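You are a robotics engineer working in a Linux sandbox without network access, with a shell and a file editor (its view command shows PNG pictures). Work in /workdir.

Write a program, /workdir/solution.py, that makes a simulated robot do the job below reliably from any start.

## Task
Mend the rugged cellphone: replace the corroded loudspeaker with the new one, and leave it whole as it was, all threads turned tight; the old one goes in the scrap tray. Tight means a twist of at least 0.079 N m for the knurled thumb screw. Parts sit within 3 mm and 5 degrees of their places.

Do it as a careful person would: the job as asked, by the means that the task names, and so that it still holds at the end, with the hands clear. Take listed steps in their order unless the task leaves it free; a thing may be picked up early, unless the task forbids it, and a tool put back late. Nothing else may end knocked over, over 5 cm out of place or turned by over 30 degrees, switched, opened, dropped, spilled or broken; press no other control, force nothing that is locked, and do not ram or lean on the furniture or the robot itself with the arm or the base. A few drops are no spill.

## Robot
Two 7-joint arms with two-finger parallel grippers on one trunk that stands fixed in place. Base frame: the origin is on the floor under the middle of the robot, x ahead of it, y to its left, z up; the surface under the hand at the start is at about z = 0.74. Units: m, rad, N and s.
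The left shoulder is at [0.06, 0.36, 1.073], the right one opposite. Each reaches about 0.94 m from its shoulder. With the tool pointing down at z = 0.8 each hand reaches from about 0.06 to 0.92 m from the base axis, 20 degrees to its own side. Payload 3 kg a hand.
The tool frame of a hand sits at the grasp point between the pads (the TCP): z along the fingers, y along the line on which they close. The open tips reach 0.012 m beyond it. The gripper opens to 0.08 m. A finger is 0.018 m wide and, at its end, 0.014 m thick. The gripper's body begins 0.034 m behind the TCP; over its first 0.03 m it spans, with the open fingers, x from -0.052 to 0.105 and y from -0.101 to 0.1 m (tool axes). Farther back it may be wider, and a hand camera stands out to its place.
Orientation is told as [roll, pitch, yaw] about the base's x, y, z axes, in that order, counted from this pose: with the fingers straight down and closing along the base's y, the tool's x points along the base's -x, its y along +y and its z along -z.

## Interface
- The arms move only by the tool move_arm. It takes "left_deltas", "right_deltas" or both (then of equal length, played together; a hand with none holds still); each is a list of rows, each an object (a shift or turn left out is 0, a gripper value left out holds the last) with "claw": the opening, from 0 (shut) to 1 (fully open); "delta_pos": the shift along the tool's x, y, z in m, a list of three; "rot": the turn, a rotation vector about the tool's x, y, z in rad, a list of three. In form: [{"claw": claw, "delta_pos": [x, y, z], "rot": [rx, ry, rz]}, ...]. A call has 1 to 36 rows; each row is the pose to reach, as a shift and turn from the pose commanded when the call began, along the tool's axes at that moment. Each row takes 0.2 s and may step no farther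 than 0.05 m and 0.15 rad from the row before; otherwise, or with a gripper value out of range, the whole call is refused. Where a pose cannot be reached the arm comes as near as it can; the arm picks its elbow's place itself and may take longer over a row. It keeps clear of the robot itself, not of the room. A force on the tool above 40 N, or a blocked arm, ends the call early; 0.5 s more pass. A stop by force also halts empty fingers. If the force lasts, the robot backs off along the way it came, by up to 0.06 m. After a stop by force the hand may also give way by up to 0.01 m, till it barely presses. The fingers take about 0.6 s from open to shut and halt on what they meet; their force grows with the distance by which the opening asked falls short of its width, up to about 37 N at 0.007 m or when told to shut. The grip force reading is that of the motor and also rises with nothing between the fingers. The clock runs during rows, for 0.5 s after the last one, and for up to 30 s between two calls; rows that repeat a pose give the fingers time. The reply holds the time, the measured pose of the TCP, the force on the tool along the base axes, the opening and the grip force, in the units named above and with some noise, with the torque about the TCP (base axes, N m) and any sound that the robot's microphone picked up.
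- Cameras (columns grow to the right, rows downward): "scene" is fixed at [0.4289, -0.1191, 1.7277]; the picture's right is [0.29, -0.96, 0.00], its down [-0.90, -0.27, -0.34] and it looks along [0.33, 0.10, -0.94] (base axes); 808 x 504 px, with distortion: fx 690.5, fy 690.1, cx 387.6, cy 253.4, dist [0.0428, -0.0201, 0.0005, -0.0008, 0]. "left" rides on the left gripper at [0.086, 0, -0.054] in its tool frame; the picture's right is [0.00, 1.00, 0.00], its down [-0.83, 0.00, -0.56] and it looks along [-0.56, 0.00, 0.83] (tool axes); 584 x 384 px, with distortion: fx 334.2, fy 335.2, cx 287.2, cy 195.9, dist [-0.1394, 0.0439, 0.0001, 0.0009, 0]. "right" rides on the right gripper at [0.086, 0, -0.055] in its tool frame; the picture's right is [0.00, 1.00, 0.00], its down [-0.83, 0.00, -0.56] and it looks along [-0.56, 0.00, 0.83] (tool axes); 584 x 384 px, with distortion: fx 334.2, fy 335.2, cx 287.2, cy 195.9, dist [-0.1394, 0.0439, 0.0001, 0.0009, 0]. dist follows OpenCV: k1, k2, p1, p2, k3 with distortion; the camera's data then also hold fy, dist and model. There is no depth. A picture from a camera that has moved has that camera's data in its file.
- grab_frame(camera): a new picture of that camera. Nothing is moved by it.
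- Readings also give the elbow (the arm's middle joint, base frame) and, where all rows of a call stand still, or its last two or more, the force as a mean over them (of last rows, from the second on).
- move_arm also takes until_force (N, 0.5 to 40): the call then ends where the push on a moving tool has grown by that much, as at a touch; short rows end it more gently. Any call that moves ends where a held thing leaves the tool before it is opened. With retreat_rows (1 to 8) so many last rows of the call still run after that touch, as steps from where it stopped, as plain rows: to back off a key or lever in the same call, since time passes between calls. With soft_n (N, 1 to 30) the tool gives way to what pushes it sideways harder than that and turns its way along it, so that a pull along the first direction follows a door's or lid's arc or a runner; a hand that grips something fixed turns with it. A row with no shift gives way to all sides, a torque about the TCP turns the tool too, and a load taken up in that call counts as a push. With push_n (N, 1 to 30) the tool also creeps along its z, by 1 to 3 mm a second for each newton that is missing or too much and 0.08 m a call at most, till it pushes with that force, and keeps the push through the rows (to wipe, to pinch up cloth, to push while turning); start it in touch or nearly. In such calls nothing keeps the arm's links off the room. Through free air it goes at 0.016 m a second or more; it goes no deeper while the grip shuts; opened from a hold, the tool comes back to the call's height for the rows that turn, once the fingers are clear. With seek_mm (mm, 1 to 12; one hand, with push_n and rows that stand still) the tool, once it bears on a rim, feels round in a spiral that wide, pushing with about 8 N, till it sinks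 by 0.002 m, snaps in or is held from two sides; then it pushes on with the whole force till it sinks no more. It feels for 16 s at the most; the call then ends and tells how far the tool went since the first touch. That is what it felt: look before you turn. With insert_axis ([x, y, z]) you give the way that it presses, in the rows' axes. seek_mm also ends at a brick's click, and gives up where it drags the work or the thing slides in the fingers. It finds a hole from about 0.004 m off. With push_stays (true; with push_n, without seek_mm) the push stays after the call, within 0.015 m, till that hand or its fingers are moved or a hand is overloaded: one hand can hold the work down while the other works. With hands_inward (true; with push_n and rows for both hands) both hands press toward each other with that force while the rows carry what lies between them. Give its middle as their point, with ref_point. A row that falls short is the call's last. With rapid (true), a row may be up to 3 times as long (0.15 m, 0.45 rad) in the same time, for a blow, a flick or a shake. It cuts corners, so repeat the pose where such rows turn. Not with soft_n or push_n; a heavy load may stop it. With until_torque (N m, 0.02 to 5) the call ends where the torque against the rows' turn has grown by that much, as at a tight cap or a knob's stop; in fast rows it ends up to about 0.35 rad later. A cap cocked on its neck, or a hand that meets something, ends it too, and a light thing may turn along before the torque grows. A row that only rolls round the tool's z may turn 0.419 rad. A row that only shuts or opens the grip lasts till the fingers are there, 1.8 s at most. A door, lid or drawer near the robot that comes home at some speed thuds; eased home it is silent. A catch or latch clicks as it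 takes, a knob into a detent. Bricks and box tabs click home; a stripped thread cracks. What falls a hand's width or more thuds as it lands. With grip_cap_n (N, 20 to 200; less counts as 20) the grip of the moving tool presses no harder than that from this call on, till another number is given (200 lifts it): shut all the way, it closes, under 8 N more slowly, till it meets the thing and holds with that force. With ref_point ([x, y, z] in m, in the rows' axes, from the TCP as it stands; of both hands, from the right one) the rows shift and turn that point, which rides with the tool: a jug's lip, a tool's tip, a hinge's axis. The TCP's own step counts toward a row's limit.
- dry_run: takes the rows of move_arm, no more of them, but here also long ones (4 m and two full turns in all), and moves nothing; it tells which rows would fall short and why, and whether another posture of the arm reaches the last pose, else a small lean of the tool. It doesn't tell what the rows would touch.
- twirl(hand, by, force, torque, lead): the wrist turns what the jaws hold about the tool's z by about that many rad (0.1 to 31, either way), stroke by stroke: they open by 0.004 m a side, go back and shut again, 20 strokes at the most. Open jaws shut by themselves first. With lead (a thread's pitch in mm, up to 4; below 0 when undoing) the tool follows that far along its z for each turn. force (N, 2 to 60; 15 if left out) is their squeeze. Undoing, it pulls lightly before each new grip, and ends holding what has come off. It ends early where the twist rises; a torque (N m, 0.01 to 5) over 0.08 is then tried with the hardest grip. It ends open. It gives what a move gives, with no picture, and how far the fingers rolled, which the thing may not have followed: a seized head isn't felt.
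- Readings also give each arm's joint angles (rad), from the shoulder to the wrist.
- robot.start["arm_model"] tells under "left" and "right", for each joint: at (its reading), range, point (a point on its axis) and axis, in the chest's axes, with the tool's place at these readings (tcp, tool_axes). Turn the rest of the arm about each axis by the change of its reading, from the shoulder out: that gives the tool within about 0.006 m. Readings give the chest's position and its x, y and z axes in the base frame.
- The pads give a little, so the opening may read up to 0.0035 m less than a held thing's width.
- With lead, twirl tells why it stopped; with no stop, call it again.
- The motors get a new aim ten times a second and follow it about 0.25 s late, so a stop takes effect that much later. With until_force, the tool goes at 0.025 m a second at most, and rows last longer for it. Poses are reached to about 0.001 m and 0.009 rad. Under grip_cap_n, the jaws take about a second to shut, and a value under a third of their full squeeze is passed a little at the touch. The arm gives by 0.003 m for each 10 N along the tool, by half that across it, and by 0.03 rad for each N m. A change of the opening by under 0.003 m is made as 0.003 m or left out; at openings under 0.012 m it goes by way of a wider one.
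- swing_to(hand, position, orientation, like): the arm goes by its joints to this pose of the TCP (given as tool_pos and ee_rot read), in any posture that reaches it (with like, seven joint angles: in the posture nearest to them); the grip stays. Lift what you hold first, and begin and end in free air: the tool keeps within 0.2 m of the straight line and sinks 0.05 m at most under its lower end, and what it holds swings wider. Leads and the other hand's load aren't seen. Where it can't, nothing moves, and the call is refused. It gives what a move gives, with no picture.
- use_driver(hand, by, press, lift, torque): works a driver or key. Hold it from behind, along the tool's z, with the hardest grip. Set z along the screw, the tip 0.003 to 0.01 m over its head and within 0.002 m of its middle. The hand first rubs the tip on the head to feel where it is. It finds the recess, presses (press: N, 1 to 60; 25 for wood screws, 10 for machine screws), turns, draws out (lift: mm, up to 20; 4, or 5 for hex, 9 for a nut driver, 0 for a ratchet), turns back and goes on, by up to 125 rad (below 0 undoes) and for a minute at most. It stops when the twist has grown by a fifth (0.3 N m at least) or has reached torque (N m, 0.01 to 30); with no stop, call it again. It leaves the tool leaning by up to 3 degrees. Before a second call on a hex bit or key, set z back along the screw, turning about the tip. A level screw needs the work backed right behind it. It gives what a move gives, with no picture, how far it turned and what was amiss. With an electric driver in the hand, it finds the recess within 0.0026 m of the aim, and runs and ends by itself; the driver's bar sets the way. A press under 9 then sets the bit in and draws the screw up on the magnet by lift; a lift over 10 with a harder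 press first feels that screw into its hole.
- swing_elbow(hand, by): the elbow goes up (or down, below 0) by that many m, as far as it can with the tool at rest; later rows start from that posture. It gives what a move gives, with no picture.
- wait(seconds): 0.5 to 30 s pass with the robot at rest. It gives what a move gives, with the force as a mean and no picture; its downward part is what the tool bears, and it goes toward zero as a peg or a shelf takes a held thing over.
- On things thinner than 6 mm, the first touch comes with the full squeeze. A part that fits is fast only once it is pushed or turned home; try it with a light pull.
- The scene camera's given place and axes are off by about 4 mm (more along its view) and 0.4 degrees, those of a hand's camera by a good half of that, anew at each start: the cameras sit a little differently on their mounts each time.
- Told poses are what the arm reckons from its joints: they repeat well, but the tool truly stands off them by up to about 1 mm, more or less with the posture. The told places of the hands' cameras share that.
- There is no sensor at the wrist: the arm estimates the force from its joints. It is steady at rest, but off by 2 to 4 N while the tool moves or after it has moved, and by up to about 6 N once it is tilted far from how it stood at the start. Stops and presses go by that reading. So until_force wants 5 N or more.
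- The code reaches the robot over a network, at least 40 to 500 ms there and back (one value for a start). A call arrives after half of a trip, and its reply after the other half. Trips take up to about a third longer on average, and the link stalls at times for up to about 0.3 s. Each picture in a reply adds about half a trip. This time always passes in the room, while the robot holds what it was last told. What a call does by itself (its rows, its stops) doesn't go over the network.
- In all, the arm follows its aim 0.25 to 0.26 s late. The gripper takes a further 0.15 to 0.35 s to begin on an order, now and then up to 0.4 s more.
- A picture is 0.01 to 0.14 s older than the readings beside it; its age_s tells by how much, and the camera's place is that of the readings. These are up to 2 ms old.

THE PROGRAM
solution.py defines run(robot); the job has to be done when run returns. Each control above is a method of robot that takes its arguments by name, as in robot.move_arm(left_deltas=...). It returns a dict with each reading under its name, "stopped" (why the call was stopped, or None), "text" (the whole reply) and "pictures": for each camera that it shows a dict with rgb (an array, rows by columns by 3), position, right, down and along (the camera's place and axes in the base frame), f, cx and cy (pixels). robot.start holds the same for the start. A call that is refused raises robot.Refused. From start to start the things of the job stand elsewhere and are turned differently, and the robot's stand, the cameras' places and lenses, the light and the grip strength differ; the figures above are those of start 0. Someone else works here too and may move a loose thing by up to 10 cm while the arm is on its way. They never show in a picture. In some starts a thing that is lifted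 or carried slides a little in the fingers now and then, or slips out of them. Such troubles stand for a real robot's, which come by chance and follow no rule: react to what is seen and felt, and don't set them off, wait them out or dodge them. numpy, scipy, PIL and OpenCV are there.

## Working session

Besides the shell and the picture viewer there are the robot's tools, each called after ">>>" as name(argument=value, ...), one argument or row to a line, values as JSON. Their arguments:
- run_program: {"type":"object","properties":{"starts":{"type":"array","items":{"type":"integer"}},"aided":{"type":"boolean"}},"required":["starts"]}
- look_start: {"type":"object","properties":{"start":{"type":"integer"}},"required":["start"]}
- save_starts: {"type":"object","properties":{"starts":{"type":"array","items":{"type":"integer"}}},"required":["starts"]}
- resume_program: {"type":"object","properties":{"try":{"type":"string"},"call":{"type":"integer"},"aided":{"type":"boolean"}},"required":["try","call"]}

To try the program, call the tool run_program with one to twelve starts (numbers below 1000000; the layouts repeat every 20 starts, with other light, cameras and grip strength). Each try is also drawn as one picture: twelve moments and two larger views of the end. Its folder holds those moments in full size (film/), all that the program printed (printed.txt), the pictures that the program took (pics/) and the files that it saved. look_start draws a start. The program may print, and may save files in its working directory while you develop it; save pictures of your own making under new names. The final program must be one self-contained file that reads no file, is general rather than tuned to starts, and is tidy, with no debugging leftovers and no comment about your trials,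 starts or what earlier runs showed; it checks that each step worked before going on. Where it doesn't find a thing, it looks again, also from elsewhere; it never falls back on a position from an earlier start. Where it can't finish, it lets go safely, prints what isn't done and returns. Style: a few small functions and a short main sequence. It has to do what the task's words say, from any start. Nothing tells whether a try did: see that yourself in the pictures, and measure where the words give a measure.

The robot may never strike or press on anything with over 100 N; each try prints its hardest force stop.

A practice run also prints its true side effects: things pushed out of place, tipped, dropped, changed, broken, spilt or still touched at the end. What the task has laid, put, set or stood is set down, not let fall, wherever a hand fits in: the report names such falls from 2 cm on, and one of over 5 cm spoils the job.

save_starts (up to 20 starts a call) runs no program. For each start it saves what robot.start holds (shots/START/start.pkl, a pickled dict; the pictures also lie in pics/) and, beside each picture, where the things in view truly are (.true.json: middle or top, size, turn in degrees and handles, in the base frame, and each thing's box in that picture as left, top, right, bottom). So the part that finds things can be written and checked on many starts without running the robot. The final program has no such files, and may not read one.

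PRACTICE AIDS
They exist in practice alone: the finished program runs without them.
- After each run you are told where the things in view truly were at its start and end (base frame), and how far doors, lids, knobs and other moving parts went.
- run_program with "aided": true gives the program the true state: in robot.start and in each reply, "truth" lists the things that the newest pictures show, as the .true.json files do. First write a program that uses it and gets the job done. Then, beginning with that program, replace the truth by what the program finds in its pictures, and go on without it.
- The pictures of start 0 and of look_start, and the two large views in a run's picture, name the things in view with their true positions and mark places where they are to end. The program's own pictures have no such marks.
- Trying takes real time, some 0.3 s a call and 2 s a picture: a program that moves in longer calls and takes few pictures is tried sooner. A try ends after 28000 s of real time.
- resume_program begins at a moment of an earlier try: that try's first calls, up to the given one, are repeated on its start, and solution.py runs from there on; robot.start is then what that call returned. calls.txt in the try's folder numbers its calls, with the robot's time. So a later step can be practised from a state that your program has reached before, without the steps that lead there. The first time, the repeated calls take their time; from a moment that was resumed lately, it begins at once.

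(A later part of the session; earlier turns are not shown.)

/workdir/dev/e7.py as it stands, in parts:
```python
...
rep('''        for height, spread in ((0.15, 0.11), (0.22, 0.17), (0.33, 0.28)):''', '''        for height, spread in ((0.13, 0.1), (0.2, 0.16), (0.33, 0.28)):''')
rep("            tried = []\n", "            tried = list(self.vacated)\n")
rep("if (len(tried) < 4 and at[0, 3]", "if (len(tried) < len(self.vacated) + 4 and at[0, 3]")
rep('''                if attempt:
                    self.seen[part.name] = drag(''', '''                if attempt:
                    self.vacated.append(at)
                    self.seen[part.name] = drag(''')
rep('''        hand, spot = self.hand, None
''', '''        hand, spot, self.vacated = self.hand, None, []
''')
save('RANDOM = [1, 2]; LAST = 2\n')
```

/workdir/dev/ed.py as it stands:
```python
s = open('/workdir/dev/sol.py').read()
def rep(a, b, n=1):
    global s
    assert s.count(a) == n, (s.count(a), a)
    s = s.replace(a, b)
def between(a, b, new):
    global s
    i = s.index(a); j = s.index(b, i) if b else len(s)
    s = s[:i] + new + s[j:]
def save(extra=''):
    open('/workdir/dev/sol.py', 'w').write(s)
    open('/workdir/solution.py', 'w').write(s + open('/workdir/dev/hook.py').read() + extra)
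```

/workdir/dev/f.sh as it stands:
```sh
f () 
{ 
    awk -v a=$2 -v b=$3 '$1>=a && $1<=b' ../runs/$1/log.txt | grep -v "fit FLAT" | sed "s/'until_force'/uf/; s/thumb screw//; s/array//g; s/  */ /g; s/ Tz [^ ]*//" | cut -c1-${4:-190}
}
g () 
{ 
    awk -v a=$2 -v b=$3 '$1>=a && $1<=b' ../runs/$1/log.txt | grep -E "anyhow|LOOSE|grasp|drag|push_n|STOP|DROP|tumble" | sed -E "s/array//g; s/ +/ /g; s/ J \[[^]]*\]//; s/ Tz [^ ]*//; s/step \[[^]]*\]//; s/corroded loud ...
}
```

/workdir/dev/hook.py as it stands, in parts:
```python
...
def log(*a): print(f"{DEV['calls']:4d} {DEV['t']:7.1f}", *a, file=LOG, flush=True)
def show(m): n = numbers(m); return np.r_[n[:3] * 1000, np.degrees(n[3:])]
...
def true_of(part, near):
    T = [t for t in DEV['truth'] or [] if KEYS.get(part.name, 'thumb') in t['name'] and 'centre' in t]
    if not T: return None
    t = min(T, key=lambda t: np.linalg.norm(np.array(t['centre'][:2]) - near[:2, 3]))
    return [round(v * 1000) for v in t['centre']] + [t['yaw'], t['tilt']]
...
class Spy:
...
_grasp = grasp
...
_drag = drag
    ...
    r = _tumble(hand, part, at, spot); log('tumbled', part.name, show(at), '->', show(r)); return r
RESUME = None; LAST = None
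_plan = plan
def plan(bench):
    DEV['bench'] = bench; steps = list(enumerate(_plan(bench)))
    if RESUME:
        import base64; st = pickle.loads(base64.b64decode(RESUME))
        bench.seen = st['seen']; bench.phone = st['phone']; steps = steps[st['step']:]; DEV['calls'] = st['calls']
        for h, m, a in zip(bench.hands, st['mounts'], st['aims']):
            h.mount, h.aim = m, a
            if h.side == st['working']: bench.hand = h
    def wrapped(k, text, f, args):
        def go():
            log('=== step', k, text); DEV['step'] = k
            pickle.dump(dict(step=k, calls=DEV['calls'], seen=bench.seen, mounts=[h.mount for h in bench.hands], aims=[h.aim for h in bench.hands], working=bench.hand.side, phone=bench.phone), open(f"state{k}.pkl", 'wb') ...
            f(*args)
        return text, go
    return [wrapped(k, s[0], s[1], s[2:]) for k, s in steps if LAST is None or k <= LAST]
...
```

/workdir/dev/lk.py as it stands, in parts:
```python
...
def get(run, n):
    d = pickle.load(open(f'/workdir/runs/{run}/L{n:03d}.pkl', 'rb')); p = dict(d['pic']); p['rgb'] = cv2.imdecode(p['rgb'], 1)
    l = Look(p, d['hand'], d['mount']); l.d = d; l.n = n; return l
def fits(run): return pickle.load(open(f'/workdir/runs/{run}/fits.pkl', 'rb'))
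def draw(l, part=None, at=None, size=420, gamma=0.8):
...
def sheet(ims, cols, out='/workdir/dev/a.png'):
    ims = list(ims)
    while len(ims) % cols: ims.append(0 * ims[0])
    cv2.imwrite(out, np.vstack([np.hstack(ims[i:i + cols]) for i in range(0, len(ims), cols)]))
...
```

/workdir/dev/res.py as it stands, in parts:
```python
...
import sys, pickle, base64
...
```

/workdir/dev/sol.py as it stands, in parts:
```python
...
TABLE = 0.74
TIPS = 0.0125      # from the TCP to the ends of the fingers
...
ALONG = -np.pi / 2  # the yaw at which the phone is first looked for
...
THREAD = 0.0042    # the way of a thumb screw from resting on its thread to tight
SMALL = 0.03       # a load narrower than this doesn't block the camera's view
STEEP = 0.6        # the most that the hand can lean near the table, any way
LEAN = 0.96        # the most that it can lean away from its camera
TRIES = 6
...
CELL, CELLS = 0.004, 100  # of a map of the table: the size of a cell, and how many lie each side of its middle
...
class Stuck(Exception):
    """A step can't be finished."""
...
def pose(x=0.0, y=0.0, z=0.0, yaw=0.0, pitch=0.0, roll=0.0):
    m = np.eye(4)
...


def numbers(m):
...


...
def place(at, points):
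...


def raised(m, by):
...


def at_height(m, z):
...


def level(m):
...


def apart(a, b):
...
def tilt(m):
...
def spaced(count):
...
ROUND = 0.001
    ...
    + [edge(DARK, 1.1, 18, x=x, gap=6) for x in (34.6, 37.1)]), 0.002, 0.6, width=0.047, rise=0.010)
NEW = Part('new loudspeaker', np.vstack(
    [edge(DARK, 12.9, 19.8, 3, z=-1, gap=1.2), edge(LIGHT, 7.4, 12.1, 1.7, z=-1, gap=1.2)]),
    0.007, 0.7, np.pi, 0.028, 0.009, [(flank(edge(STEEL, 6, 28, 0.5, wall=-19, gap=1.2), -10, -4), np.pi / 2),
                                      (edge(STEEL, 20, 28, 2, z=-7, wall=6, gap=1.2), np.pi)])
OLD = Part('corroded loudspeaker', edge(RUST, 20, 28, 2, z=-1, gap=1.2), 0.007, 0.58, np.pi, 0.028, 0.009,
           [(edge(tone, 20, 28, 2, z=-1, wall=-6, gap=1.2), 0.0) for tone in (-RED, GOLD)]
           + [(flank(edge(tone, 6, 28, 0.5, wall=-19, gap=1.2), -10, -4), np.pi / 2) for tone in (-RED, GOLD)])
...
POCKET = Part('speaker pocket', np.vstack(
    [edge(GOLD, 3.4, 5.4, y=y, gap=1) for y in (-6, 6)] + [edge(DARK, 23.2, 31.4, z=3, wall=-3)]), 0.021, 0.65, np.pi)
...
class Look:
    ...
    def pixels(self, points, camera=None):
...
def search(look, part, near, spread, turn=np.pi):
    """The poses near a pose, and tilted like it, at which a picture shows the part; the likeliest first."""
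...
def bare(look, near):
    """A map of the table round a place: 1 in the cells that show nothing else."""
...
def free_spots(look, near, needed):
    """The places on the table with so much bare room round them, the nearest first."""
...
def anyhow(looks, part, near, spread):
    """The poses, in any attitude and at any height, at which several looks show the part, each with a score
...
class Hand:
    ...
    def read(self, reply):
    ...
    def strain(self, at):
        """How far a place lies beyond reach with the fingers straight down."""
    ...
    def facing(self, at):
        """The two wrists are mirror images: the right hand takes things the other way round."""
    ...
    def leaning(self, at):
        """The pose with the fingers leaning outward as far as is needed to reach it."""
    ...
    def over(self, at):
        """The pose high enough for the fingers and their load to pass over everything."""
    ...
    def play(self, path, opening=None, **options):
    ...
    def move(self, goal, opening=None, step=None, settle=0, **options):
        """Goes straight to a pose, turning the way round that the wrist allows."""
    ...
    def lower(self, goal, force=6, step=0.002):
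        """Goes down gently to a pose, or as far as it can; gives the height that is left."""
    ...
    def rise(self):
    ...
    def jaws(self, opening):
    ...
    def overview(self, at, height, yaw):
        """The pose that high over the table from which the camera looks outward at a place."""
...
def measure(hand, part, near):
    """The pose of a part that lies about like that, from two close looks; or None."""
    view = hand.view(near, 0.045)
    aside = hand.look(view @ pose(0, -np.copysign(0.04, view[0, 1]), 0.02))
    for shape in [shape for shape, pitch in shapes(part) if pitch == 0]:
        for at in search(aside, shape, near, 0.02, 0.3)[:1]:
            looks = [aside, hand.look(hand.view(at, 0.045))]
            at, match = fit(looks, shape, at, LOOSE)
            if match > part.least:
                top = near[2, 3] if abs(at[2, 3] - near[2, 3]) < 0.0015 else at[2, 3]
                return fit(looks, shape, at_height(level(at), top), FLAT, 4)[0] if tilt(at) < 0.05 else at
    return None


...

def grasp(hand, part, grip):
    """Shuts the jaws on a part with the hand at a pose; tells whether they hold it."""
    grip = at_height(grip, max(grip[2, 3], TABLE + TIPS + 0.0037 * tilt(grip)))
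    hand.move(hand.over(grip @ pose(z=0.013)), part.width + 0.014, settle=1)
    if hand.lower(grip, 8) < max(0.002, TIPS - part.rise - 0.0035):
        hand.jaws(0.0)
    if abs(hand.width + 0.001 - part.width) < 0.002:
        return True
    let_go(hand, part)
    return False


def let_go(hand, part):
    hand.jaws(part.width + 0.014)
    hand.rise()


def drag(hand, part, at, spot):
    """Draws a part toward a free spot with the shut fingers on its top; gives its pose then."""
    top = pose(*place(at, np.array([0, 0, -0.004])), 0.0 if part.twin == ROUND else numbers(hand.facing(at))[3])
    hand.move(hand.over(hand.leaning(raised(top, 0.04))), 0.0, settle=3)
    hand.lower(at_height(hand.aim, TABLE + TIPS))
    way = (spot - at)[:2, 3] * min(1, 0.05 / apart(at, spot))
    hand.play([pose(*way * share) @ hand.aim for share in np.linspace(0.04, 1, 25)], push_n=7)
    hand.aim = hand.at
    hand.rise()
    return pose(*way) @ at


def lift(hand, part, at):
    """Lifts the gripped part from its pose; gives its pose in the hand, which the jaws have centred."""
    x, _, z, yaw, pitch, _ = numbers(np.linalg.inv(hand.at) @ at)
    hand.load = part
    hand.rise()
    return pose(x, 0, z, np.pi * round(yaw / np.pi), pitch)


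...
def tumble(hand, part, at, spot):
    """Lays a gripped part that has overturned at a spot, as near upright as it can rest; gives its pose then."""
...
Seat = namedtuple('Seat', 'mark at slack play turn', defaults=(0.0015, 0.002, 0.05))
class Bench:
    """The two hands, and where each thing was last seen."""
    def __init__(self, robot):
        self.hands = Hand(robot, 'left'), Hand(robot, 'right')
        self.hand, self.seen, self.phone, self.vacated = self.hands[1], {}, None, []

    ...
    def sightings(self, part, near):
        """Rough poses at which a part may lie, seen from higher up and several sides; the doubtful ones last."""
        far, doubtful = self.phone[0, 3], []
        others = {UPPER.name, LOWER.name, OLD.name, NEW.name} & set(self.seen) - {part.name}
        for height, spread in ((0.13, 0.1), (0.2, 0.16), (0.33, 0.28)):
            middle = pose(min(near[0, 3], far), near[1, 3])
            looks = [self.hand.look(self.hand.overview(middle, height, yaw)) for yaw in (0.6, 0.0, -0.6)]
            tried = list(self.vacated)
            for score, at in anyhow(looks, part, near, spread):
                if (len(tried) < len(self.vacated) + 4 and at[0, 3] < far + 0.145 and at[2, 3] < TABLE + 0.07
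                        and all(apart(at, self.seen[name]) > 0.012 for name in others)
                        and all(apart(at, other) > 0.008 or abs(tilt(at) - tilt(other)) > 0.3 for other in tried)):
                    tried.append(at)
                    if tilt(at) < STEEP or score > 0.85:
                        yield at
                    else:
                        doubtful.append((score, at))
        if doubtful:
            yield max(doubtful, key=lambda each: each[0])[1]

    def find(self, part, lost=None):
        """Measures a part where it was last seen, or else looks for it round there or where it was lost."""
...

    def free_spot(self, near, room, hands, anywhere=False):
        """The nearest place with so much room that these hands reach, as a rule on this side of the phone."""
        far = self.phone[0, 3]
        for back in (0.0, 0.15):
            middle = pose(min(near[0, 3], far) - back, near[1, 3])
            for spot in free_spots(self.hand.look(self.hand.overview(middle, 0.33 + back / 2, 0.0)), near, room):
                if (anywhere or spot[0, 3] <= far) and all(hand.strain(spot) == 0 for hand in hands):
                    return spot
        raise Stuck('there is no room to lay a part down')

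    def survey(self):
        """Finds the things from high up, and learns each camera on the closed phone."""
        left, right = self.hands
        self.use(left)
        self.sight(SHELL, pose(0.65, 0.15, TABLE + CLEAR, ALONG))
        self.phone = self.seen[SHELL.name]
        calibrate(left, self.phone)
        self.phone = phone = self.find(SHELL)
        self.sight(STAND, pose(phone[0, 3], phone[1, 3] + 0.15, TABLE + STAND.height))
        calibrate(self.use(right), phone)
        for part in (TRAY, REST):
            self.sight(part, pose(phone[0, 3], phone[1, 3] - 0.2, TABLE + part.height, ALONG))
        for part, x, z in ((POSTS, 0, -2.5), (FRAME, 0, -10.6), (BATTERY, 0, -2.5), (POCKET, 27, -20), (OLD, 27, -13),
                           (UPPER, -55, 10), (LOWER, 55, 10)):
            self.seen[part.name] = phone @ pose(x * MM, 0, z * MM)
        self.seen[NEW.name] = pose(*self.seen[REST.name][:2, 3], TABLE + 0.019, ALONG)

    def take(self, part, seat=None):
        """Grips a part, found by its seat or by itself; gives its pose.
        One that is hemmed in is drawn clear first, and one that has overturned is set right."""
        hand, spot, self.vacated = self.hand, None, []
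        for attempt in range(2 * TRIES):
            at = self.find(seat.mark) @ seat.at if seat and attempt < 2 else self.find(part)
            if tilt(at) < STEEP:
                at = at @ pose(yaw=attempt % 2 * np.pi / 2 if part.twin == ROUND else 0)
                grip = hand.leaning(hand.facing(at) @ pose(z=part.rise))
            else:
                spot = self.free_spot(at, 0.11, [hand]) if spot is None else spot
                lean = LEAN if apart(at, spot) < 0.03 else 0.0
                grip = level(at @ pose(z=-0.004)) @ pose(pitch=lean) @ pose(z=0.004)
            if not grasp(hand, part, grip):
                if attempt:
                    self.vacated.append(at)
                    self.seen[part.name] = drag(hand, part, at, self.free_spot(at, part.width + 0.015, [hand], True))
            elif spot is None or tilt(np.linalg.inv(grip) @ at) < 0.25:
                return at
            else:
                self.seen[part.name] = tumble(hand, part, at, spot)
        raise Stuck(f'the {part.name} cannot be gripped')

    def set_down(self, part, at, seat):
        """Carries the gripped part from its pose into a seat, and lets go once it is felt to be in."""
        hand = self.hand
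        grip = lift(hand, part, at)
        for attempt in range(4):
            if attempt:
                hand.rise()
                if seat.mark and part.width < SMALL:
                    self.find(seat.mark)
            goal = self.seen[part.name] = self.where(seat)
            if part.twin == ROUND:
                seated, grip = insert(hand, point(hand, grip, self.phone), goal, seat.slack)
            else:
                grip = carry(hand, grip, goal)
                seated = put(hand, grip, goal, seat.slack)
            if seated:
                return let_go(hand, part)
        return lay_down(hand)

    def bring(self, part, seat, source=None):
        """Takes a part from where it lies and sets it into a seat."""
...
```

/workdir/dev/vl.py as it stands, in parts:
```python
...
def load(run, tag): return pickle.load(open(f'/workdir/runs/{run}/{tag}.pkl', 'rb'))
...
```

```bash
cd /workdir/dev; python - <<'E'
from lk import *
ims=[]
for run,lo in (('039_start97',0),('039_start95',0)):
    F=[f for f in fits(run) if f['kind']=='LOOSE' and 'corroded' in f['part'] and f['match']>0.58]
    for f in (F[1:3]+F[3:9:2]+F[-1:])[:6]:
        l=get(run,f['looks'][1]); im=draw(l,OLD._replace(model=OLD.model*[[1.],[1],[1],[1],[1]]),f['at'],size=260); 
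        uv=l.pixels(f['at'][:3,3]); k=260/200
        im=cv2.warpAffine(l.lens['rgb'],np.array([[k,0,130-k*uv[0]],[0,k,130-k*uv[1]]]),(260,260))[:,:,::-1].copy()
        for p in (l.pixels(place(f['at'],OLD.model[::2,0]))-uv)*k+130: cv2.circle(im,(int(p[0]),int(p[1])),1,(255,0,255),-1)
        cv2.putText(im,f"{l.n} {f['match']:.2f}",(4,14),0,0.5,(255,0,255),1); ims.append(im)
sheet(ims,6)
E
```

```text
(no output)
```

View /workdir/dev/a.png

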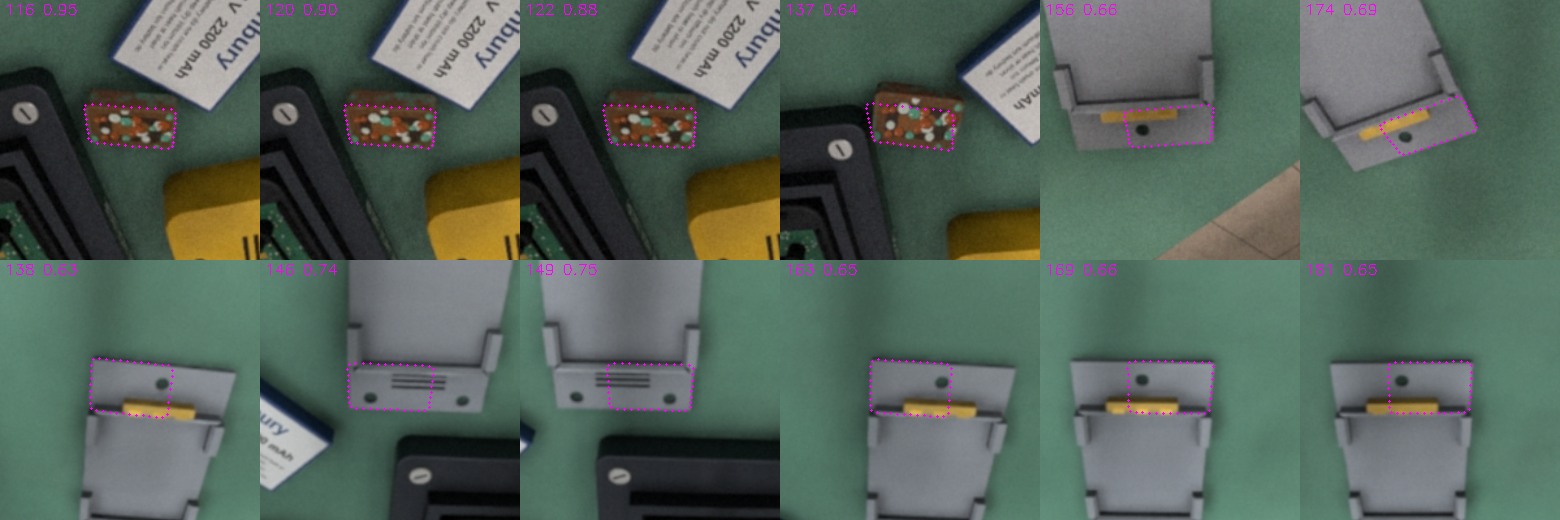

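```bash
cd /workdir/dev; . f.sh; g 039_start96 296 350 | sed "s/new loudspeaker/NEW/"; echo; g 039_start95 333 437 | grep -v move_; echo; g 039_start94 455 520 | grep -v "{uf: 8}"; python - <<'E'
import pickle
T=pickle.load(open('/workdir/runs/039_start94/truths.pkl','rb')); last=None
for c,t,th in T:
    f=[x for x in th if 'frame' in x['name'] and 'centre' in x]
    if f and 425<c<535:
        v=[round(a*1000) for a in f[0]['centre']]+[f[0]['tilt']]
        if v!=last: print(c,v,end='; '); last=v
E
```

```text
 296 854.2 DROPPED NEW hand [658.2 32.2 799.6 90.0 0.7 -0.1] true [654, 31, 768, -16.0, 15]
 303 862.4 anyhow NEW [89, 90, 91] [(1.17, ([654.9, 30.8, 772.4, -14.4, 13.1, -8.9]))] true [654, 31, 768, -16.0, 15]
 309 879.1 fit LOOSE NEW [92, 93] [655.0 30.8 772.3 -13.9 13.0 -8.8] 1.0  true [654, 31, 768, -16.0, 15]
 313 882.1 fit LOOSE NEW [94, 95] [655.0 30.9 772.4 -13.8 12.8 -9.0] 1.0  true [654, 31, 768, -16.0, 15]
 315 887.0 move_ r 14 {uf: 8} [659.1 32.5 789.7 164.3 -12.7 9.4] F [0.5 0.7 0.6] w 0.0417 g 0.1 STOP 
 317 889.0 grasp NOGRIP NEW [657.3 31.8 781.1 166.2 -12.8 9.0] true [654, 31, 768, -16.0, 15]
 321 892.2 fit LOOSE NEW [96, 97] [654.8 30.9 772.3 -14.0 13.0 -8.7] 1.0  true [654, 31, 768, -16.0, 15]
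 323 896.9 move_ r 14 {uf: 8} [659.0 32.2 789.8 163.8 -12.6 8.9] F [ 1.8 0.5 -0.5] w 0.0417 g 0.2 STOP 
 325 898.9 grasp NOGRIP NEW [657.1 31.7 781.0 166.0 -13.0 8.7] true [654, 31, 768, -16.0, 15]
 328 905.5 drag [654.8 30.9 772.3 -14.0 13.0 -8.7] [654.8 -69.1 740.0 -0.0 0.0 0.0]
 331 915.7 move_ r 25 {uf: 6} [653.7 31.3 787.4 166.0 0.0 0.2] F [1.2 2.1 1.9] w 0.0 g 30.7 STOP 
 332 921.3 move_ r 25 {'push_n': 7} [654.1 -16.3 794.2 166.0 0.1 -0.5] F [-0.2 7.0 7.5] w 0.0 g 31.4 
 338 926.6 fit LOOSE NEW [99, 100] [637.7 -13.2 774.8 5.7 12.3 -9.0] 0.31  true [662, 48, 775, -90.0, 88]
 344 936.4 anyhow NEW [101, 102, 103] [(0.91, ([ 599.5, 13.1, 793.4, -179.1, 97.5, -1.8]))] true [662, 48, 775, -90.0, 88]

 333 1105.7 DROPPED OLD hand [632.3 101.0 800.6 -42.3 -0.2 0.0] true [648, 98, 750, -102.0, 90]
 341 1117.6 anyhow OLD [99, 100, 101] [] true [648, 98, 750, -102.0, 90]
 347 1139.8 anyhow OLD [102, 103, 104] [(0.71, ([667.7, 209.9, 765.2, -17.0, -18.6, -21.1]))] true [648, 98, 750, -102.0, 90]
 351 1152.9 fit LOOSE OLD [105, 106] [650.8 228.8 767.6 -9.1 -19.6 -17.1] 0.38  true [648, 98, 750, -102.0, 90]
 353 1154.9 fit LOOSE OLD [105, 107] [664.6 200.5 767.6 -16.2 -19.3 -18.2] 0.45  true [648, 98, 750, -102.0, 90]
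 359 1164.1 anyhow OLD [108, 109, 110] [(0.95, ([578.6, 85.4, 760.2, -0.4, 51.6, 17.0]))] true [648, 98, 750, -102.0, 90]
 364 1177.2 fit LOOSE scrap tray [111, 112] [613.3 42.0 762.3 -8.0 -0.7 -0.2] 0.95  true [613, 42, 751, -98.0, 0]
 371 1187.4 anyhow OLD [113, 114, 115] [] true [648, 98, 750, -102.0, 90]
 377 1209.7 anyhow OLD [116, 117, 118] [(0.93, ([512.5, 175.3, 750.3, -84.7, 76.7, -3.0]))] true [648, 98, 750, -102.0, 90]
 383 1233.5 grasp NOGRIP OLD [512.1 179.2 753.4 -84.7 0.0 0.0] true [648, 98, 750, -102.0, 90]
 391 1246.4 anyhow OLD [120, 121, 122] [(0.63, ([508.6, 232.2, 758.2, 94.1, 82.9, -2.2]))] true [648, 98, 750, -102.0, 90]
 396 1268.4 fit LOOSE OLD [123, 124] [ 564.7 197.3 769.5 -176.6 -0.4 -1.7] 0.47  true [648, 98, 750, -102.0, 90]
 402 1279.6 fit LOOSE OLD [125, 126] [560.2 222.7 761.6 -0.2 0.1 -6.6] 0.42  true [648, 98, 750, -102.0, 90]
 405 1283.1 fit LOOSE OLD [125, 127] [556.7 221.5 765.0 -1.3 -2.8 -7.6] 0.49  true [648, 98, 750, -102.0, 90]
 411 1291.7 anyhow OLD [128, 129, 130] [(0.83, ([649.6, 228.7, 768.2, -3.9, -5.7, -2.4]))] true [648, 98, 750, -102.0, 90]
 417 1308.1 fit LOOSE OLD [131, 132] [668.8 229.7 766.5 -3.6 -6.3 -5.1] 0.53  true [648, 98, 750, -102.0, 90]
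 419 1310.2 fit LOOSE OLD [131, 133] [665.8 209.3 767.6 -2.8 -7.9 -3.4] 0.45  true [648, 98, 750, -102.0, 90]
 425 1319.7 anyhow OLD [134, 135, 136] [(1.04, ([662.8, 394.9, 745.7, 84.1, 13.4, -10.7]))] true [648, 98, 750, -102.0, 90]
 431 1334.4 fit LOOSE OLD [137, 138] [648.8 390.2 736.6 -86.2 -11.0 6.1] 0.63  true None
 436 1347.5 grasp NOGRIP OLD [647.7 391.8 745.4 -86.2 -11.0 6.1] true None

 457 1201.7 DROPPED battery hand [566.4 94.6 801.2 -39.8 0.4 0.0] true [562, 105, 760, -53.0, 32]
 465 1211.6 anyhow battery [135, 136, 137] [(1.16, ([560.0, 103.5, 763.2, -48.0, -21.5, 25.4]))] true [562, 103, 761, -57.0, 33]
 469 1232.5 fit LOOSE battery [138, 139] [560.1 103.3 763.0 -47.8 -21.7 25.7] 1.0  true [562, 103, 761, -57.0, 33]
 473 1236.0 fit LOOSE battery [140, 141] [560.3 103.1 762.7 -47.9 -22.0 25.3] 1.0  true [562, 103, 761, -57.0, 33]
 477 1243.5 grasp NOGRIP battery [557.1 103.2 767.8 -47.9 -22.0 25.3] true [562, 103, 761, -57.0, 33]
 482 1248.2 fit LOOSE battery [142, 143] [560.2 103.3 763.1 -47.8 -21.5 25.7] 1.0  true [562, 103, 761, -57.0, 33]
 486 1255.3 grasp NOGRIP battery [557.0 103.3 768.1 -47.8 -21.5 25.7] true [562, 103, 761, -57.0, 33]
 489 1259.1 drag [560.2 103.3 763.1 -47.8 -21.5 25.7] [508.2 155.3 740.0 -0.0 0.0 0.0]
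 491 1265.5 move_ l 25 {uf: 6} [562.8 103.9 784.2 -47.5 -0.1 0.2] F [0.3 1.4 0.1] w 0.0 g 26.6 STOP 
 492 1271.2 move_ l 25 {'push_n': 7} [529.4 137.7 759.8 -47.5 -0.3 0.2] F [ 5.2 -2.1 6.4] w 0.0 g 26.6 
 504 1287.0 anyhow battery [146, 147, 148] [(1.16, ([526.1, 123.7, 748.5, -59.6, 0.5, 0.0]))] true [527, 123, 744, -60.0, 0]
 509 1309.2 fit LOOSE battery [149, 150] [526.0 123.7 748.0 -59.8 0.5 -0.2] 1.0  true [527, 123, 744, -60.0, 0]
 513 1319.4 grasp NOGRIP battery [525.9 123.8 754.5 -59.8 0.0 -0.0] true [527, 123, 744, -60.0, 0]
 515 1322.2 drag [525.9 123.8 748.5 -59.8 0.0 -0.0] [449.9 147.8 740.0 -0.0 0.0 0.0]
 518 1332.2 move_ l 3 {uf: 6} [526.2 124.0 759.9 -59.9 0.1 0.0] F [0.1 1.8 2.5] w 0.0 g 23.8 STOP 
 519 1336.5 move_ l 25 {'push_n': 7} [495.3 132.9 759.7 -59.8 0.0 0.0] F [0.9 1.0 0.2] w 0.0088 g 0.0 STOP ['stops so far: 1, the hardest at 40 N', 'stopped in row 19 (le
426 [608, 107, 782, 14]; 429 [607, 108, 786, 14]; 430 [607, 106, 786, 0]; 431 [607, 59, 786, 0]; 434 [608, 59, 784, 0]; 435 [608, 59, 772, 0]; 436 [608, 59, 771, 0]; 491 [604, 58, 781, 28]; 492 [576, 51, 765, 28]; 534 [549, 70, 752, 22]; 
```

```bash
cd /workdir/dev; python - <<'E'
import glob,re
for d in sorted(glob.glob('/workdir/runs/0[23]*_start*')):
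    try: L=open(d+'/log.txt').read().split('\n')
    except: continue
    step=None; mv=[]
    for i,l in enumerate(L):
        if '=== step' in l: step=l.split('step')[1].strip()[:32]
        m=re.search(r'move_ \w (\d+) .*?\[\s*([-\d.]+)\s+([-\d.]+)\s+([-\d.]+)[^\]]*\].* w ([\d.]+) g ([\d.]+)',l)
        if m:
            mv.append((float(l.split()[1]),)+tuple(map(float,m.groups())))
            if 'left the tool' in l and not any('DROPPED' in x for x in L[i:i+3]):
                k=len(mv)-2
                while k>0 and mv[k-1][6]>10 and mv[k-1][5]>0.01: k-=1
                a,b=mv[k],mv[-1]
                print(d[-11:],step,f'dt {b[0]-a[0]:.1f} dxy {((b[2]-a[2])**2+(b[3]-a[3])**2)**.5:.0f} dz {b[4]-a[4]:.0f}', re.search(r'stopped in row \d+',l).group(0) if 'stopped in row' in l else '', 'of', int(b[1]))
E
ls -d ../runs/0[23]*_start* | wc -l
```

```text
022_start53 1 take out the upper screw dt 7.8 dxy 165 dz 2 stopped in row 5 of 5
022_start54 5 take off the inner frame dt 3.6 dxy 115 dz 27 stopped in row 6 of 10
026_start54 7 fit the new loudspeaker dt 5.5 dxy 196 dz 62 stopped in row 12 of 12
026_start54 7 fit the new loudspeaker dt 6.0 dxy 37 dz 72 stopped in row 12 of 15
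026_start57 2 take out the lower screw dt 8.4 dxy 267 dz 7 stopped in row 5 of 5
026_start58 4 take off the battery dt 3.9 dxy 147 dz 24 stopped in row 10 of 10
026_start59 7 fit the new loudspeaker dt 3.9 dxy 79 dz 54 stopped in row 5 of 10
033_start66 1 take out the upper thumb screw dt 1.9 dxy 1 dz 29 stopped in row 6 of 10
033_start66 2 take out the lower thumb screw dt 8.5 dxy 177 dz 66 stopped in row 23 of 25
035_start81 11 turn the upper thumb screw ti dt 1.6 dxy 0 dz 25 stopped in row 5 of 8
038_start90 7 fit the new loudspeaker dt 2.2 dxy 0 dz 32 stopped in row 6 of 6
039_start98 8 put back the inner frame dt 17.2 dxy 105 dz 24 stopped in row 17 of 17
82
```

```bash
cd /workdir/dev; python - <<'E'
from lk import *
ims=[]
for run,ns,tr in [('039_start95',(99,100,101),(648,98,750)),('039_start96',(92,93,101),(654,31,768))]:
    for n in ns:
        l=get(run,n); c=l.pixels(np.array(tr[:3])/1000); half=70 if n not in (92,93) else 130; size=260;k=size/2/half
        ims.append(cv2.warpAffine(l.lens['rgb'], np.array([[k, 0, size / 2 - k * c[0]], [0, k, size / 2 - k * c[1]]]), (size, size), flags=cv2.INTER_CUBIC)[:, :, ::-1].copy())
sheet(ims,6)
for run in ('039_start95','039_start97'):
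    print([(round(f['at'][2,3]*1000), round(np.degrees(tilt(f['at'])))) for f in fits(run) if f['kind']=='LOOSE' and 'corroded' in f['part'] and f['match']>0.58])
E
```

```text
[(769, 1), (737, 13), (744, 5), (743, 5), (743, 5), (736, 13), (743, 6), (743, 5), (743, 5), (743, 6), (744, 5), (742, 6)]
[(768, 1), (750, 16), (751, 16), (751, 16), (746, 1), (745, 19), (742, 17), (744, 18), (746, 18), (744, 18), (743, 17), (744, 17), (743, 18), (745, 18)]
```

View /workdir/dev/a.png

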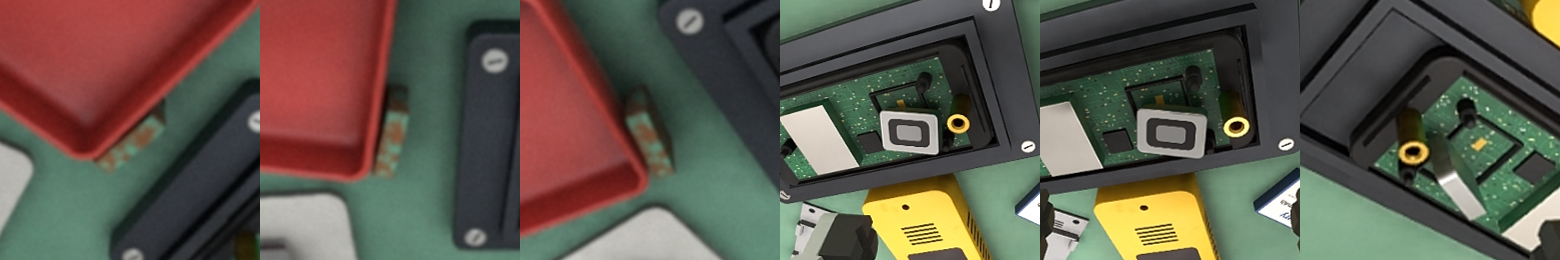

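```bash
cd /workdir/dev; python - <<'E'
from ed import *
rep("""            if match > part.least:
                top =""", """            buried = at[2, 3] - part.height - 0.012 * tilt(at) < TABLE - 0.003
            if match > (0.8 if buried else part.least):
                top =""")
rep('''def grasp(hand, part, grip):
    """Shuts the jaws on a part with the hand at a pose; tells whether they hold it."""''', '''def grasp(hand, part, grip, gap):
    """Sets the jaws round a part with that gap each side and shuts them; tells whether they hold it."""''')
rep("part.width + 0.014, settle=1)", "part.width + 2 * gap, settle=1)")
rep("""        return True
    let_go(hand, part)
    return False


def let_go(hand, part):
    hand.jaws(part.width + 0.014)
""", """        return True
    let_go(hand, part, gap)
    return False


def let_go(hand, part, gap=GAP):
    hand.jaws(part.width + 2 * gap)
""")
rep("SMALL = 0.03 ", "GAP = 0.007        # between a part and an open finger\nSMALL = 0.03 ")
between("def drag(", "def lift(", '''def way_out(hand, at):
    """The direction in which the most bare table lies beside a pose, within the hand's reach."""
    free = cv2.blur(np.float32(bare(hand.look(hand.overview(at, 0.25, 0.0)), at)), (11, 11))

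    def room(way):
        cells = np.round(CELLS + np.outer(way, np.linspace(0.02, 0.08, 7)) / CELL).astype(int)
        return free[tuple(cells)].mean() - 5 * hand.strain(pose(*0.05 * way) @ at)

    return max((np.array([np.cos(turn), np.sin(turn)]) for turn in np.pi * spaced(24)), key=room)


def drag(hand, part, at):
    """Draws a part clear with the shut fingers on its top; gives the pose that it should then have."""
    way = 0.05 * way_out(hand, at)
    top = pose(*place(at, np.array([0, 0, -0.004])), 0.0 if part.twin == ROUND else numbers(hand.facing(at))[3])
    hand.move(hand.over(hand.leaning(raised(top, 0.04))), 0.0, settle=3)
    hand.lower(at_height(hand.aim, TABLE + TIPS))
    hand.play([pose(*way * share) @ hand.aim for share in np.linspace(0.04, 1, 25)], push_n=7, until_force=12)
    hand.aim = hand.at
    hand.rise()
    return pose(*(hand.at - top)[:2, 3]) @ at


''')
between("    def free_spot(", "    def survey(", '''    def free_spot(self, near, room, hands):
        """The nearest place on this side of the phone that these hands reach, if possible with so much room."""
        far = self.phone[0, 3]
        for share, back in product((1.0, 0.7), (0.0, 0.15)):
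            look = self.hand.look(self.hand.overview(pose(min(near[0, 3], far) - back, near[1, 3]), 0.33 + back / 2, 0))
            for spot in free_spots(look, near, share * room):
                if spot[0, 3] <= far and all(hand.strain(spot) == 0 for hand in hands):
                    return spot
        raise Stuck('there is no room to lay a part down')

''')
between("    def take(", "    def set_down(", '''    def take(self, part, seat=None):
        """Grips a part, found by its seat or by itself; gives its pose. One that is hemmed in is taken crosswise
        or drawn clear first, and one that has overturned is set right."""
        hand, spot, misses, self.dragged = self.hand, None, 0, []
        for attempt in range(2 * TRIES):
            at = self.find(seat.mark) @ seat.at if seat and attempt < 2 else self.find(part)
            turn = pose(yaw=np.pi / 2 * (misses % 2 and part.width < SMALL and tilt(at) < STEEP))
            held = part._replace(width=min(part.width, 0.02)) if turn[1, 0] else part
            if spot is None and (tilt(at) > STEEP or held.width < part.width):
                spot = self.free_spot(at, 0.11, [hand])
            if tilt(at) < STEEP:
                grip = hand.leaning(hand.facing(at @ turn) @ pose(z=part.rise))
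            else:
                grip = level(at @ pose(z=-0.004)) @ pose(pitch=LEAN * (apart(at, spot) < 0.03)) @ pose(z=0.004)
            if not grasp(hand, held, grip, GAP / 2 if misses % 2 else GAP):
                misses += 1
                if misses % 2 == 0:
                    self.dragged.append(at)
                    self.seen[part.name] = drag(hand, part, at)
            elif spot is None or held.width == part.width and tilt(np.linalg.inv(grip) @ at) < 0.25:
                return at @ turn
            else:
                self.seen[part.name], misses = tumble(hand, held, at @ turn, spot) @ turn.T, 0
        raise Stuck(f'the {part.name} cannot be gripped')

''')
rep("self.hand, self.seen, self.phone, self.vacated =", "self.hand, self.seen, self.phone, self.dragged =")
between("            tried = list(self.vacated)", "        if doubtful:", '''            tried = []
            for score, at in anyhow(looks, part, near, spread):
                if (len(tried) < 4 and at[0, 3] < far + 0.145 and at[2, 3] < TABLE + 0.07
                        and all(apart(at, self.seen[name]) > 0.012 for name in others)
                        and all(apart(at, other) > 0.008 or abs(tilt(at) - tilt(other)) > 0.3
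                                for other in tried + self.dragged * int(score < 1.1))):
                    tried.append(at)
                    if tilt(at) < STEEP or score > 0.85:
                        yield at
                    else:
                        doubtful.append((score, at))
''')
h = open('hook.py').read()
h = h.replace("def grasp(hand, part, grip):\n    r = _grasp(hand, part, grip)", "def grasp(hand, part, grip, gap):\n    r = _grasp(hand, part, grip, gap)")
h = h.replace("def drag(hand, part, at, spot):\n    log('drag', show(at), show(spot)); return _drag(hand, part, at, spot)", "def drag(hand, part, at):\n    r = _drag(hand, part, at); log('drag', show(at), show(r), 'true', true_of(part, at)); return r")
open('hook.py', 'w').write(h)
save("RANDOM = [6, 7]; LAST = 7\n")
E
grep -n "vacated" sol.py; python -c "import sol"; python - <<'E'
open('/workdir/dev/x6.py','w').write("RANDOM = [3, 4, 5, 6, 7, 8, 9, 10]\n")
E
python res.py 039_start96 7 7 x6.py; grep -n "rng = " hook.py | cut -c1-220; grep -A1 "DROPPED new" ../runs/039_start96/log.txt | cut -c1-150; grep -B4 "DROPPED new" ../runs/039_start96/log.txt | cut -c1-110
```

```text
resume 039_start96 call 280
100:    t0 = time.process_time(); rng = np.random.default_rng(int(abs(robot.start['left_tool_pos'][0] * 1e4 + robot.start['pictures']['scene']['f'] * 1e3)) if 'scene' in robot.start.get('pictures', {}) else 1)
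 296   854.2 DROPPED new loudspeaker hand [658.2  32.2 799.6  90.0   0.7  -0.1] true [654, 31, 768, -16.0, 15]
 297   855.2     move_ r 2 {'until_force': 20} [658.4  32.4 807.0  90.0   0.7  -0.1] J [ 34  49  -1   1 -57] F [ 0.5  1.3 -0.4] Tz 0.0 w 0.0396 g 0.1 
 293   846.8 grasp ok new loudspeaker [731.8 -61.9 768.0  95.0   0.0   0.0] true [732, -63, 756, -85.0, 0]
 294   848.7     move_ r 6 {'until_force': 20} [731.7 -62.1 800.3  94.9   0.5   0.0] J [ 25  53  -2   1 -71] F
 295   852.7     move_ r 17  [658.2  32.2 799.7  90.0   0.7  -0.1] J [ 34  50  -1   1 -57] F [ 0.5  2.1 -0.2] 
 296   854.2     move_ r 5  [658.2  32.2 799.6  90.0   0.7  -0.1] J [ 34  50  -1   1 -57] F [ 0.4  2.1 -0.1] T
 296   854.2 DROPPED new loudspeaker hand [658.2  32.2 799.6  90.0   0.7  -0.1] true [654, 31, 768, -16.0, 15]
```

```bash
cd /workdir/dev; python - <<'E'
h = open('hook.py').read()
h = h.replace("RESUME = None; LAST = None", "RESUME = None; LAST = None; LOST = None")
h = h.replace("            h.mount, h.aim = m, a\n", "            h.mount, h.aim = m, h.at if LOST else a\n")
h = h.replace("    def wrapped(k, text, f, args):", "        if LOST: bench.seen[LOST[0]] = pose(LOST[1] / 1000, LOST[2] / 1000, 0.75, ALONG)\n    def wrapped(k, text, f, args):")
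open('hook.py', 'w').write(h)
E
echo "LOST = ('new loudspeaker', 658, 32)" > x6.py; python res.py 039_start96 7 7 x6.py
```

```text
resume 039_start96 call 280
```

>>> resume_program(
  try="039_start96",
  call=297,
  aided=true,
)

```text
start 96: the program ran to its end; ended at 891 s after 43 calls; force stops 0; side effects: none; picture: runs/040_start96/film.png
truly, at the start (base frame, m): new loudspeaker middle [0.732, -0.062, 0.755], turned -85.0 degrees; yellow rear shell middle [0.658, 0.06, 0.771], turned -90.0 degrees; knurled thumb screw middle [0.658, 0.115, 0.782], turned -90.0 degrees; knurled thumb screw middle [0.658, 0.005, 0.782], turned -90.0 degrees; scrap tray top [0.588, -0.18, 0.744], turned -90.0 degrees; scrap tray middle [0.588, -0.18, 0.751], turned -90.0 degrees; spare part rest middle [0.732, -0.062, 0.746], turned -85.0 degrees; rugged cellphone middle [0.658, 0.06, 0.766], turned -90.0 degrees; screw stand middle [0.738, 0.26, 0.746], turned -90.0 degrees; leaflet middle [0.943, 0.051, 0.873], turned -79.0 degrees
truly, at the end (base frame, m): new loudspeaker middle [0.654, 0.031, 0.768], turned -16.0 degrees; grey inner frame middle [0.55, 0.156, 0.743], turned -41.0 degrees; blue battery middle [0.554, -0.031, 0.744], turned 41.0 degrees; yellow rear shell middle [0.543, 0.059, 0.75], turned 0.0 degrees; knurled thumb screw middle [0.738, 0.285, 0.754], turned -89.0 degrees; knurled thumb screw middle [0.738, 0.237, 0.753], turned -100.0 degrees; corroded loudspeaker middle [0.589, -0.18, 0.747], turned 0.0 degrees; scrap tray top [0.588, -0.18, 0.744], turned -90.0 degrees; rugged cellphone middle [0.658, 0.06, 0.766], turned -90.0 degrees; spare part rest middle [0.732, -0.062, 0.746], turned -85.0 degrees; scrap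 tray middle [0.588, -0.18, 0.751], turned -90.0 degrees; screw stand middle [0.738, 0.261, 0.746], turned -90.0 degrees; leaflet middle [0.943, 0.051, 0.873], turned -79.0 degrees
Stopped, as there is no room to lay a part down. Not done: fit the new loudspeaker
calls 323 looks 20 t 891.0
```

```bash
cd /workdir/dev; echo "LOST = ('corroded loudspeaker', 590, 30)" > x6.py; python res.py 039_start97 6 6 x6.py
```

```text
resume 039_start97 call 381
```

>>> resume_program(
  try="039_start97",
  call=396,
  aided=true,
)

```text
start 97: the program ran to its end; ended at 1399 s after 61 calls; force stops 0; side effects: none; picture: runs/041_start97/film.png
truly, at the start (base frame, m): new loudspeaker middle [0.633, -0.158, 0.755], turned -89.0 degrees; yellow rear shell middle [0.608, 0.11, 0.771], turned -90.0 degrees; knurled thumb screw middle [0.608, 0.165, 0.782], turned -90.0 degrees; knurled thumb screw middle [0.608, 0.055, 0.782], turned -90.0 degrees; scrap tray top [0.538, -0.13, 0.744], turned -90.0 degrees; screw stand middle [0.688, 0.31, 0.746], turned -90.0 degrees; rugged cellphone middle [0.608, 0.11, 0.766], turned -90.0 degrees; scrap tray middle [0.538, -0.13, 0.751], turned -90.0 degrees; spare part rest middle [0.633, -0.158, 0.746], turned -89.0 degrees; leaflet middle [0.881, 0.172, 0.873], turned -100.0 degrees
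truly, at the end (base frame, m): new loudspeaker middle [0.633, -0.158, 0.755], turned -89.0 degrees; grey inner frame middle [0.5, 0.206, 0.743], turned -41.0 degrees; blue battery middle [0.508, 0.018, 0.744], turned 43.0 degrees; yellow rear shell middle [0.475, 0.109, 0.75], turned -2.0 degrees; knurled thumb screw middle [0.688, 0.334, 0.753], turned -79.0 degrees; knurled thumb screw middle [0.688, 0.286, 0.753], turned -95.0 degrees; corroded loudspeaker middle [0.539, -0.13, 0.747], turned 0.0 degrees; scrap tray top [0.538, -0.13, 0.744], turned -90.0 degrees; screw stand middle [0.688, 0.31, 0.746], turned -90.0 degrees; scrap tray middle [0.538, -0.13, 0.751], turned -90.0 degrees; spare part rest middle [0.633, -0.158, 0.746], turned -89.0 degrees; module board middle [0.603, -0.675, 0.746], turned -90.0 degrees; rugged cellphone middle [0.608, 0.11, 0.766], turned -90.0 degrees
calls 442 looks 16 t 1398.9
```

```bash
cd /workdir/dev; . f.sh; g 040_start96 0 999 | sed "s/new loudspeaker/NEW/" | grep -v "fit LOOSE"; echo; g 041_start97 0 999 | grep -v "fit LOOSE"
```

```text
 291 863.1 anyhow speaker pocket [3, 4, 5] [] true [658, 60, 766, -90.0, 0]
 297 867.5 anyhow speaker pocket [6, 7, 8] [(1.14, ([532.4, 109.2, 811.5, 1.4, -1.1, 12.3]))] true [658, 60, 766, -90.0, 0]
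 303 871.6 anyhow speaker pocket [9, 10, 11] [(1.14, ([532.4, 109.2, 811.5, 1.4, -1.0, 12.3]))] true [658, 60, 766, -90.0, 0]
 313 876.9 anyhow NEW [14, 15, 16] [(1.09, ([ 590.0, 121.1, 800.3, -178.4, 90.2, -2.3]))] true [654, 31, 768, -16.0, 15]

 394 1270.5 anyhow OLD [4, 5, 6] [(1.22, ([539.8, 46.7, 751.6, 74.1, 14.6, 6.2]))] true [540, 46, 747, -104.0, 17]
 400 1293.5 move_ l 25 {uf: 8} [ 542.4 49.6 776.8 -104.5 -16.2 -7.0] F [1.2 0.1 1.1] w 0.0418 g 0.1 STOP 
 402 1296.7 grasp NOGRIP OLD [ 541.2 48.4 759.2 -106.5 -16.4 -6.9] true [540, 46, 747, -104.0, 17]
 410 1315.6 move_ l 25 {uf: 8} [541.5 48.4 760.2 -16.8 7.0 -16.5] F [1.4 0.9 0.6] w 0.0266 g 0.1 STOP 
 411 1317.1 grasp ok OLD [541.2 48.4 759.1 -14.6 7.2 -16.4] true [539, 45, 748, -105.0, 17]
 416 1336.5 move_ l 4 {uf: 6} [559.1 333.9 756.9 -92.7 0.4 0.0] F [ 0.0 -1.1 -0.4] w 0.0189 g 37.8 STOP 
 418 1340.9 tumbled OLD [539.5 46.3 750.5 -14.6 7.2 -16.4] -> [559.5 334.3 750.0 -92.9 0.0 0.0]
 427 1360.1 grasp ok OLD [558.4 334.3 755.9 177.2 -0.0 -0.0] true [559, 335, 744, 177.0, 0]
 434 1384.8 move_ l 22 {uf: 6} [ 538.2 -129.8 759.7 -0.1 0.0 -0.3] F [ 0.0 -1.1 0.2] w 0.0266 g 37.7 STOP 
```

```bash
cd /workdir/dev; grep -E "anyhow|move_|swing" ../runs/040_start96/log.txt | tail -12 | sed -E 's/ +/ /g; s/ F .*g [0-9.]+//' | cut -c1-220; python - <<'E'
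from lk import *
ims=[]
for n in (15,17,18):
    l=get('040_start96',n); ims.append(cv2.resize(l.lens['rgb'][:,:,::-1],(438,288)))
    if n>15: b=bare(l,pose(0.59,0.12)); ims.append(cv2.resize(np.dstack([b*255]*3)[::-1,::-1],(288,288)))
cv2.imwrite('a.png',np.hstack(ims))
E
```

```text
 304 873.4 move_ l 7 [563.3 153.8 883.9 -60.0 0.0 0.1] J [ 27 16 -4 2 -39] ['left hand out of reach, approached as far as the arm can: row 1 (row 1: the arm would meet the other arm; short by 0.029 m and 0.105 rad)']
 306 874.3 move_ l 7 [563.3 153.8 883.9 -60.0 0.0 0.1] J [ 27 16 -4 2 -39] ['left hand out of reach, approached as far as the arm can: row 1 (row 1: the arm would meet the other arm; short by 0.038 m and 0.105 rad)']
 308 875.2 move_ l 16 [563.3 153.8 883.8 -60.0 0.0 0.1] J [ 27 16 -4 2 -39] ['left hand out of reach, approached as far as the arm can: row 1 (row 1: the arm would meet the other arm; short by 0.011 m and 0.122 rad)']
 310 876.0 move_ l 11 [563.3 153.8 883.9 -60.0 0.0 0.1] J [ 27 16 -4 2 -39] ['left hand out of reach, approached as far as the arm can: row 1 (row 1: the arm would meet the other arm; short by 0.016 m and 0.122 rad)']
 312 876.9 move_ l 6 [563.3 153.8 883.8 -60.0 0.0 0.1] J [ 27 16 -4 2 -39] ['left hand out of reach, approached as far as the arm can: row 1 (row 1: the arm would meet the other arm; short by 0.033 m and 0.105 rad)']
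 313 876.9 anyhow new loudspeaker [14, 15, 16] [(1.09, array([ 590.0, 121.1, 800.3, -178.4, 90.2, -2.3])), (1.09, array([ 590.0, 121.1, 800.3, -178.4, 90.2, -2.3]))] true [654, 31, 768, -16.0, 15]
 314 884.5 move_ l 11 [563.3 153.8 883.8 -60.0 0.0 0.1] J [ 27 16 -4 2 -39] ['left hand out of reach, approached as far as the arm can: row 1 (row 1: the arm would meet the other arm; short by 0.025 m and 0.122 rad)']
 316 885.3 move_ l 13 [563.3 153.8 883.9 -60.0 0.0 0.1] J [ 27 16 -4 2 -39] ['left hand out of reach, approached as far as the arm can: row 1 (row 1: the arm would meet the other arm; short by 0.037 m and 0.087 rad)']
 318 886.2 move_ l 11 [563.3 153.8 883.9 -60.0 0.0 0.1] J [ 27 16 -4 2 -39] ['left hand out of reach, approached as far as the arm can: row 1 (row 1: the arm would meet the other arm; short by 0.025 m and 0.122 rad)']
 320 887.0 move_ l 13 [563.3 153.8 883.9 -60.0 0.0 0.1] J [ 27 16 -4 2 -39] ['left hand out of reach, approached as far as the arm can: row 1 (row 1: the arm would meet the other arm; short by 0.037 m and 0.087 rad)']
 322 887.9 move_ l 1 {'until_force': 20} [563.3 153.8 883.9 -60.0 0.0 0.1] J [ 27 16 -4 2 -39] 
 323 891.0 move_ l 9 [ 451.6 399.2 1000.3 0.2 0.2 -0.2] J [ 11 -22 -17 -8 1] 
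```

View /workdir/dev/a.png

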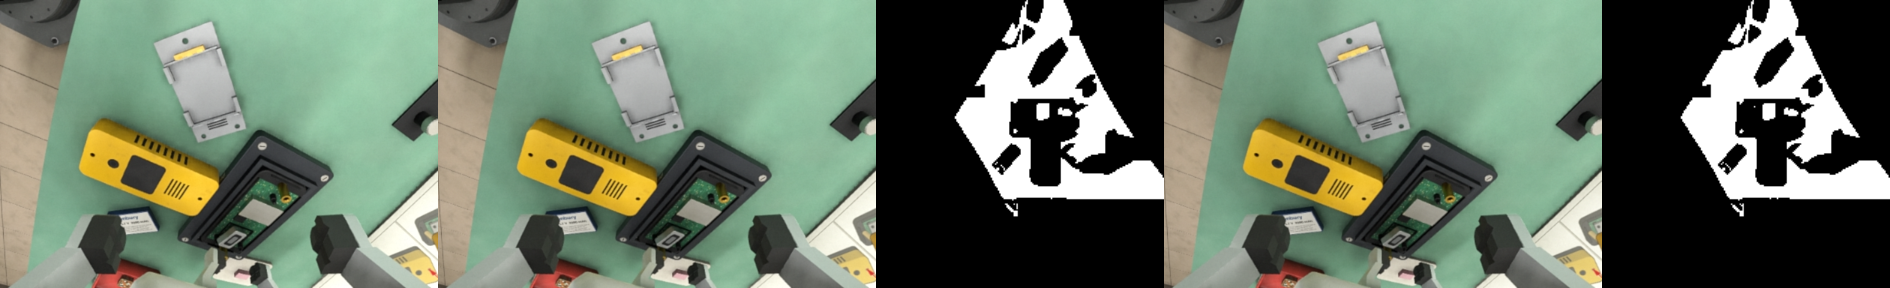

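```bash
cd /workdir/dev; cat > x6.py <<'E'
LOST = ('new loudspeaker', 658, 32)
def fs(self):
    self.hand = self.hands[1]; self.find(NEW, lost=self.hand.at)
    f = self.find; self.find = lambda part, **k: (setattr(self, 'find', f), self.seen[part.name])[1]
    self.bring(NEW, Seat(POCKET, pose(z=0.007)))
Bench.fit_speaker = fs
E
python res.py 039_start96 7 7 x6.py
```

```text
resume 039_start96 call 280
```

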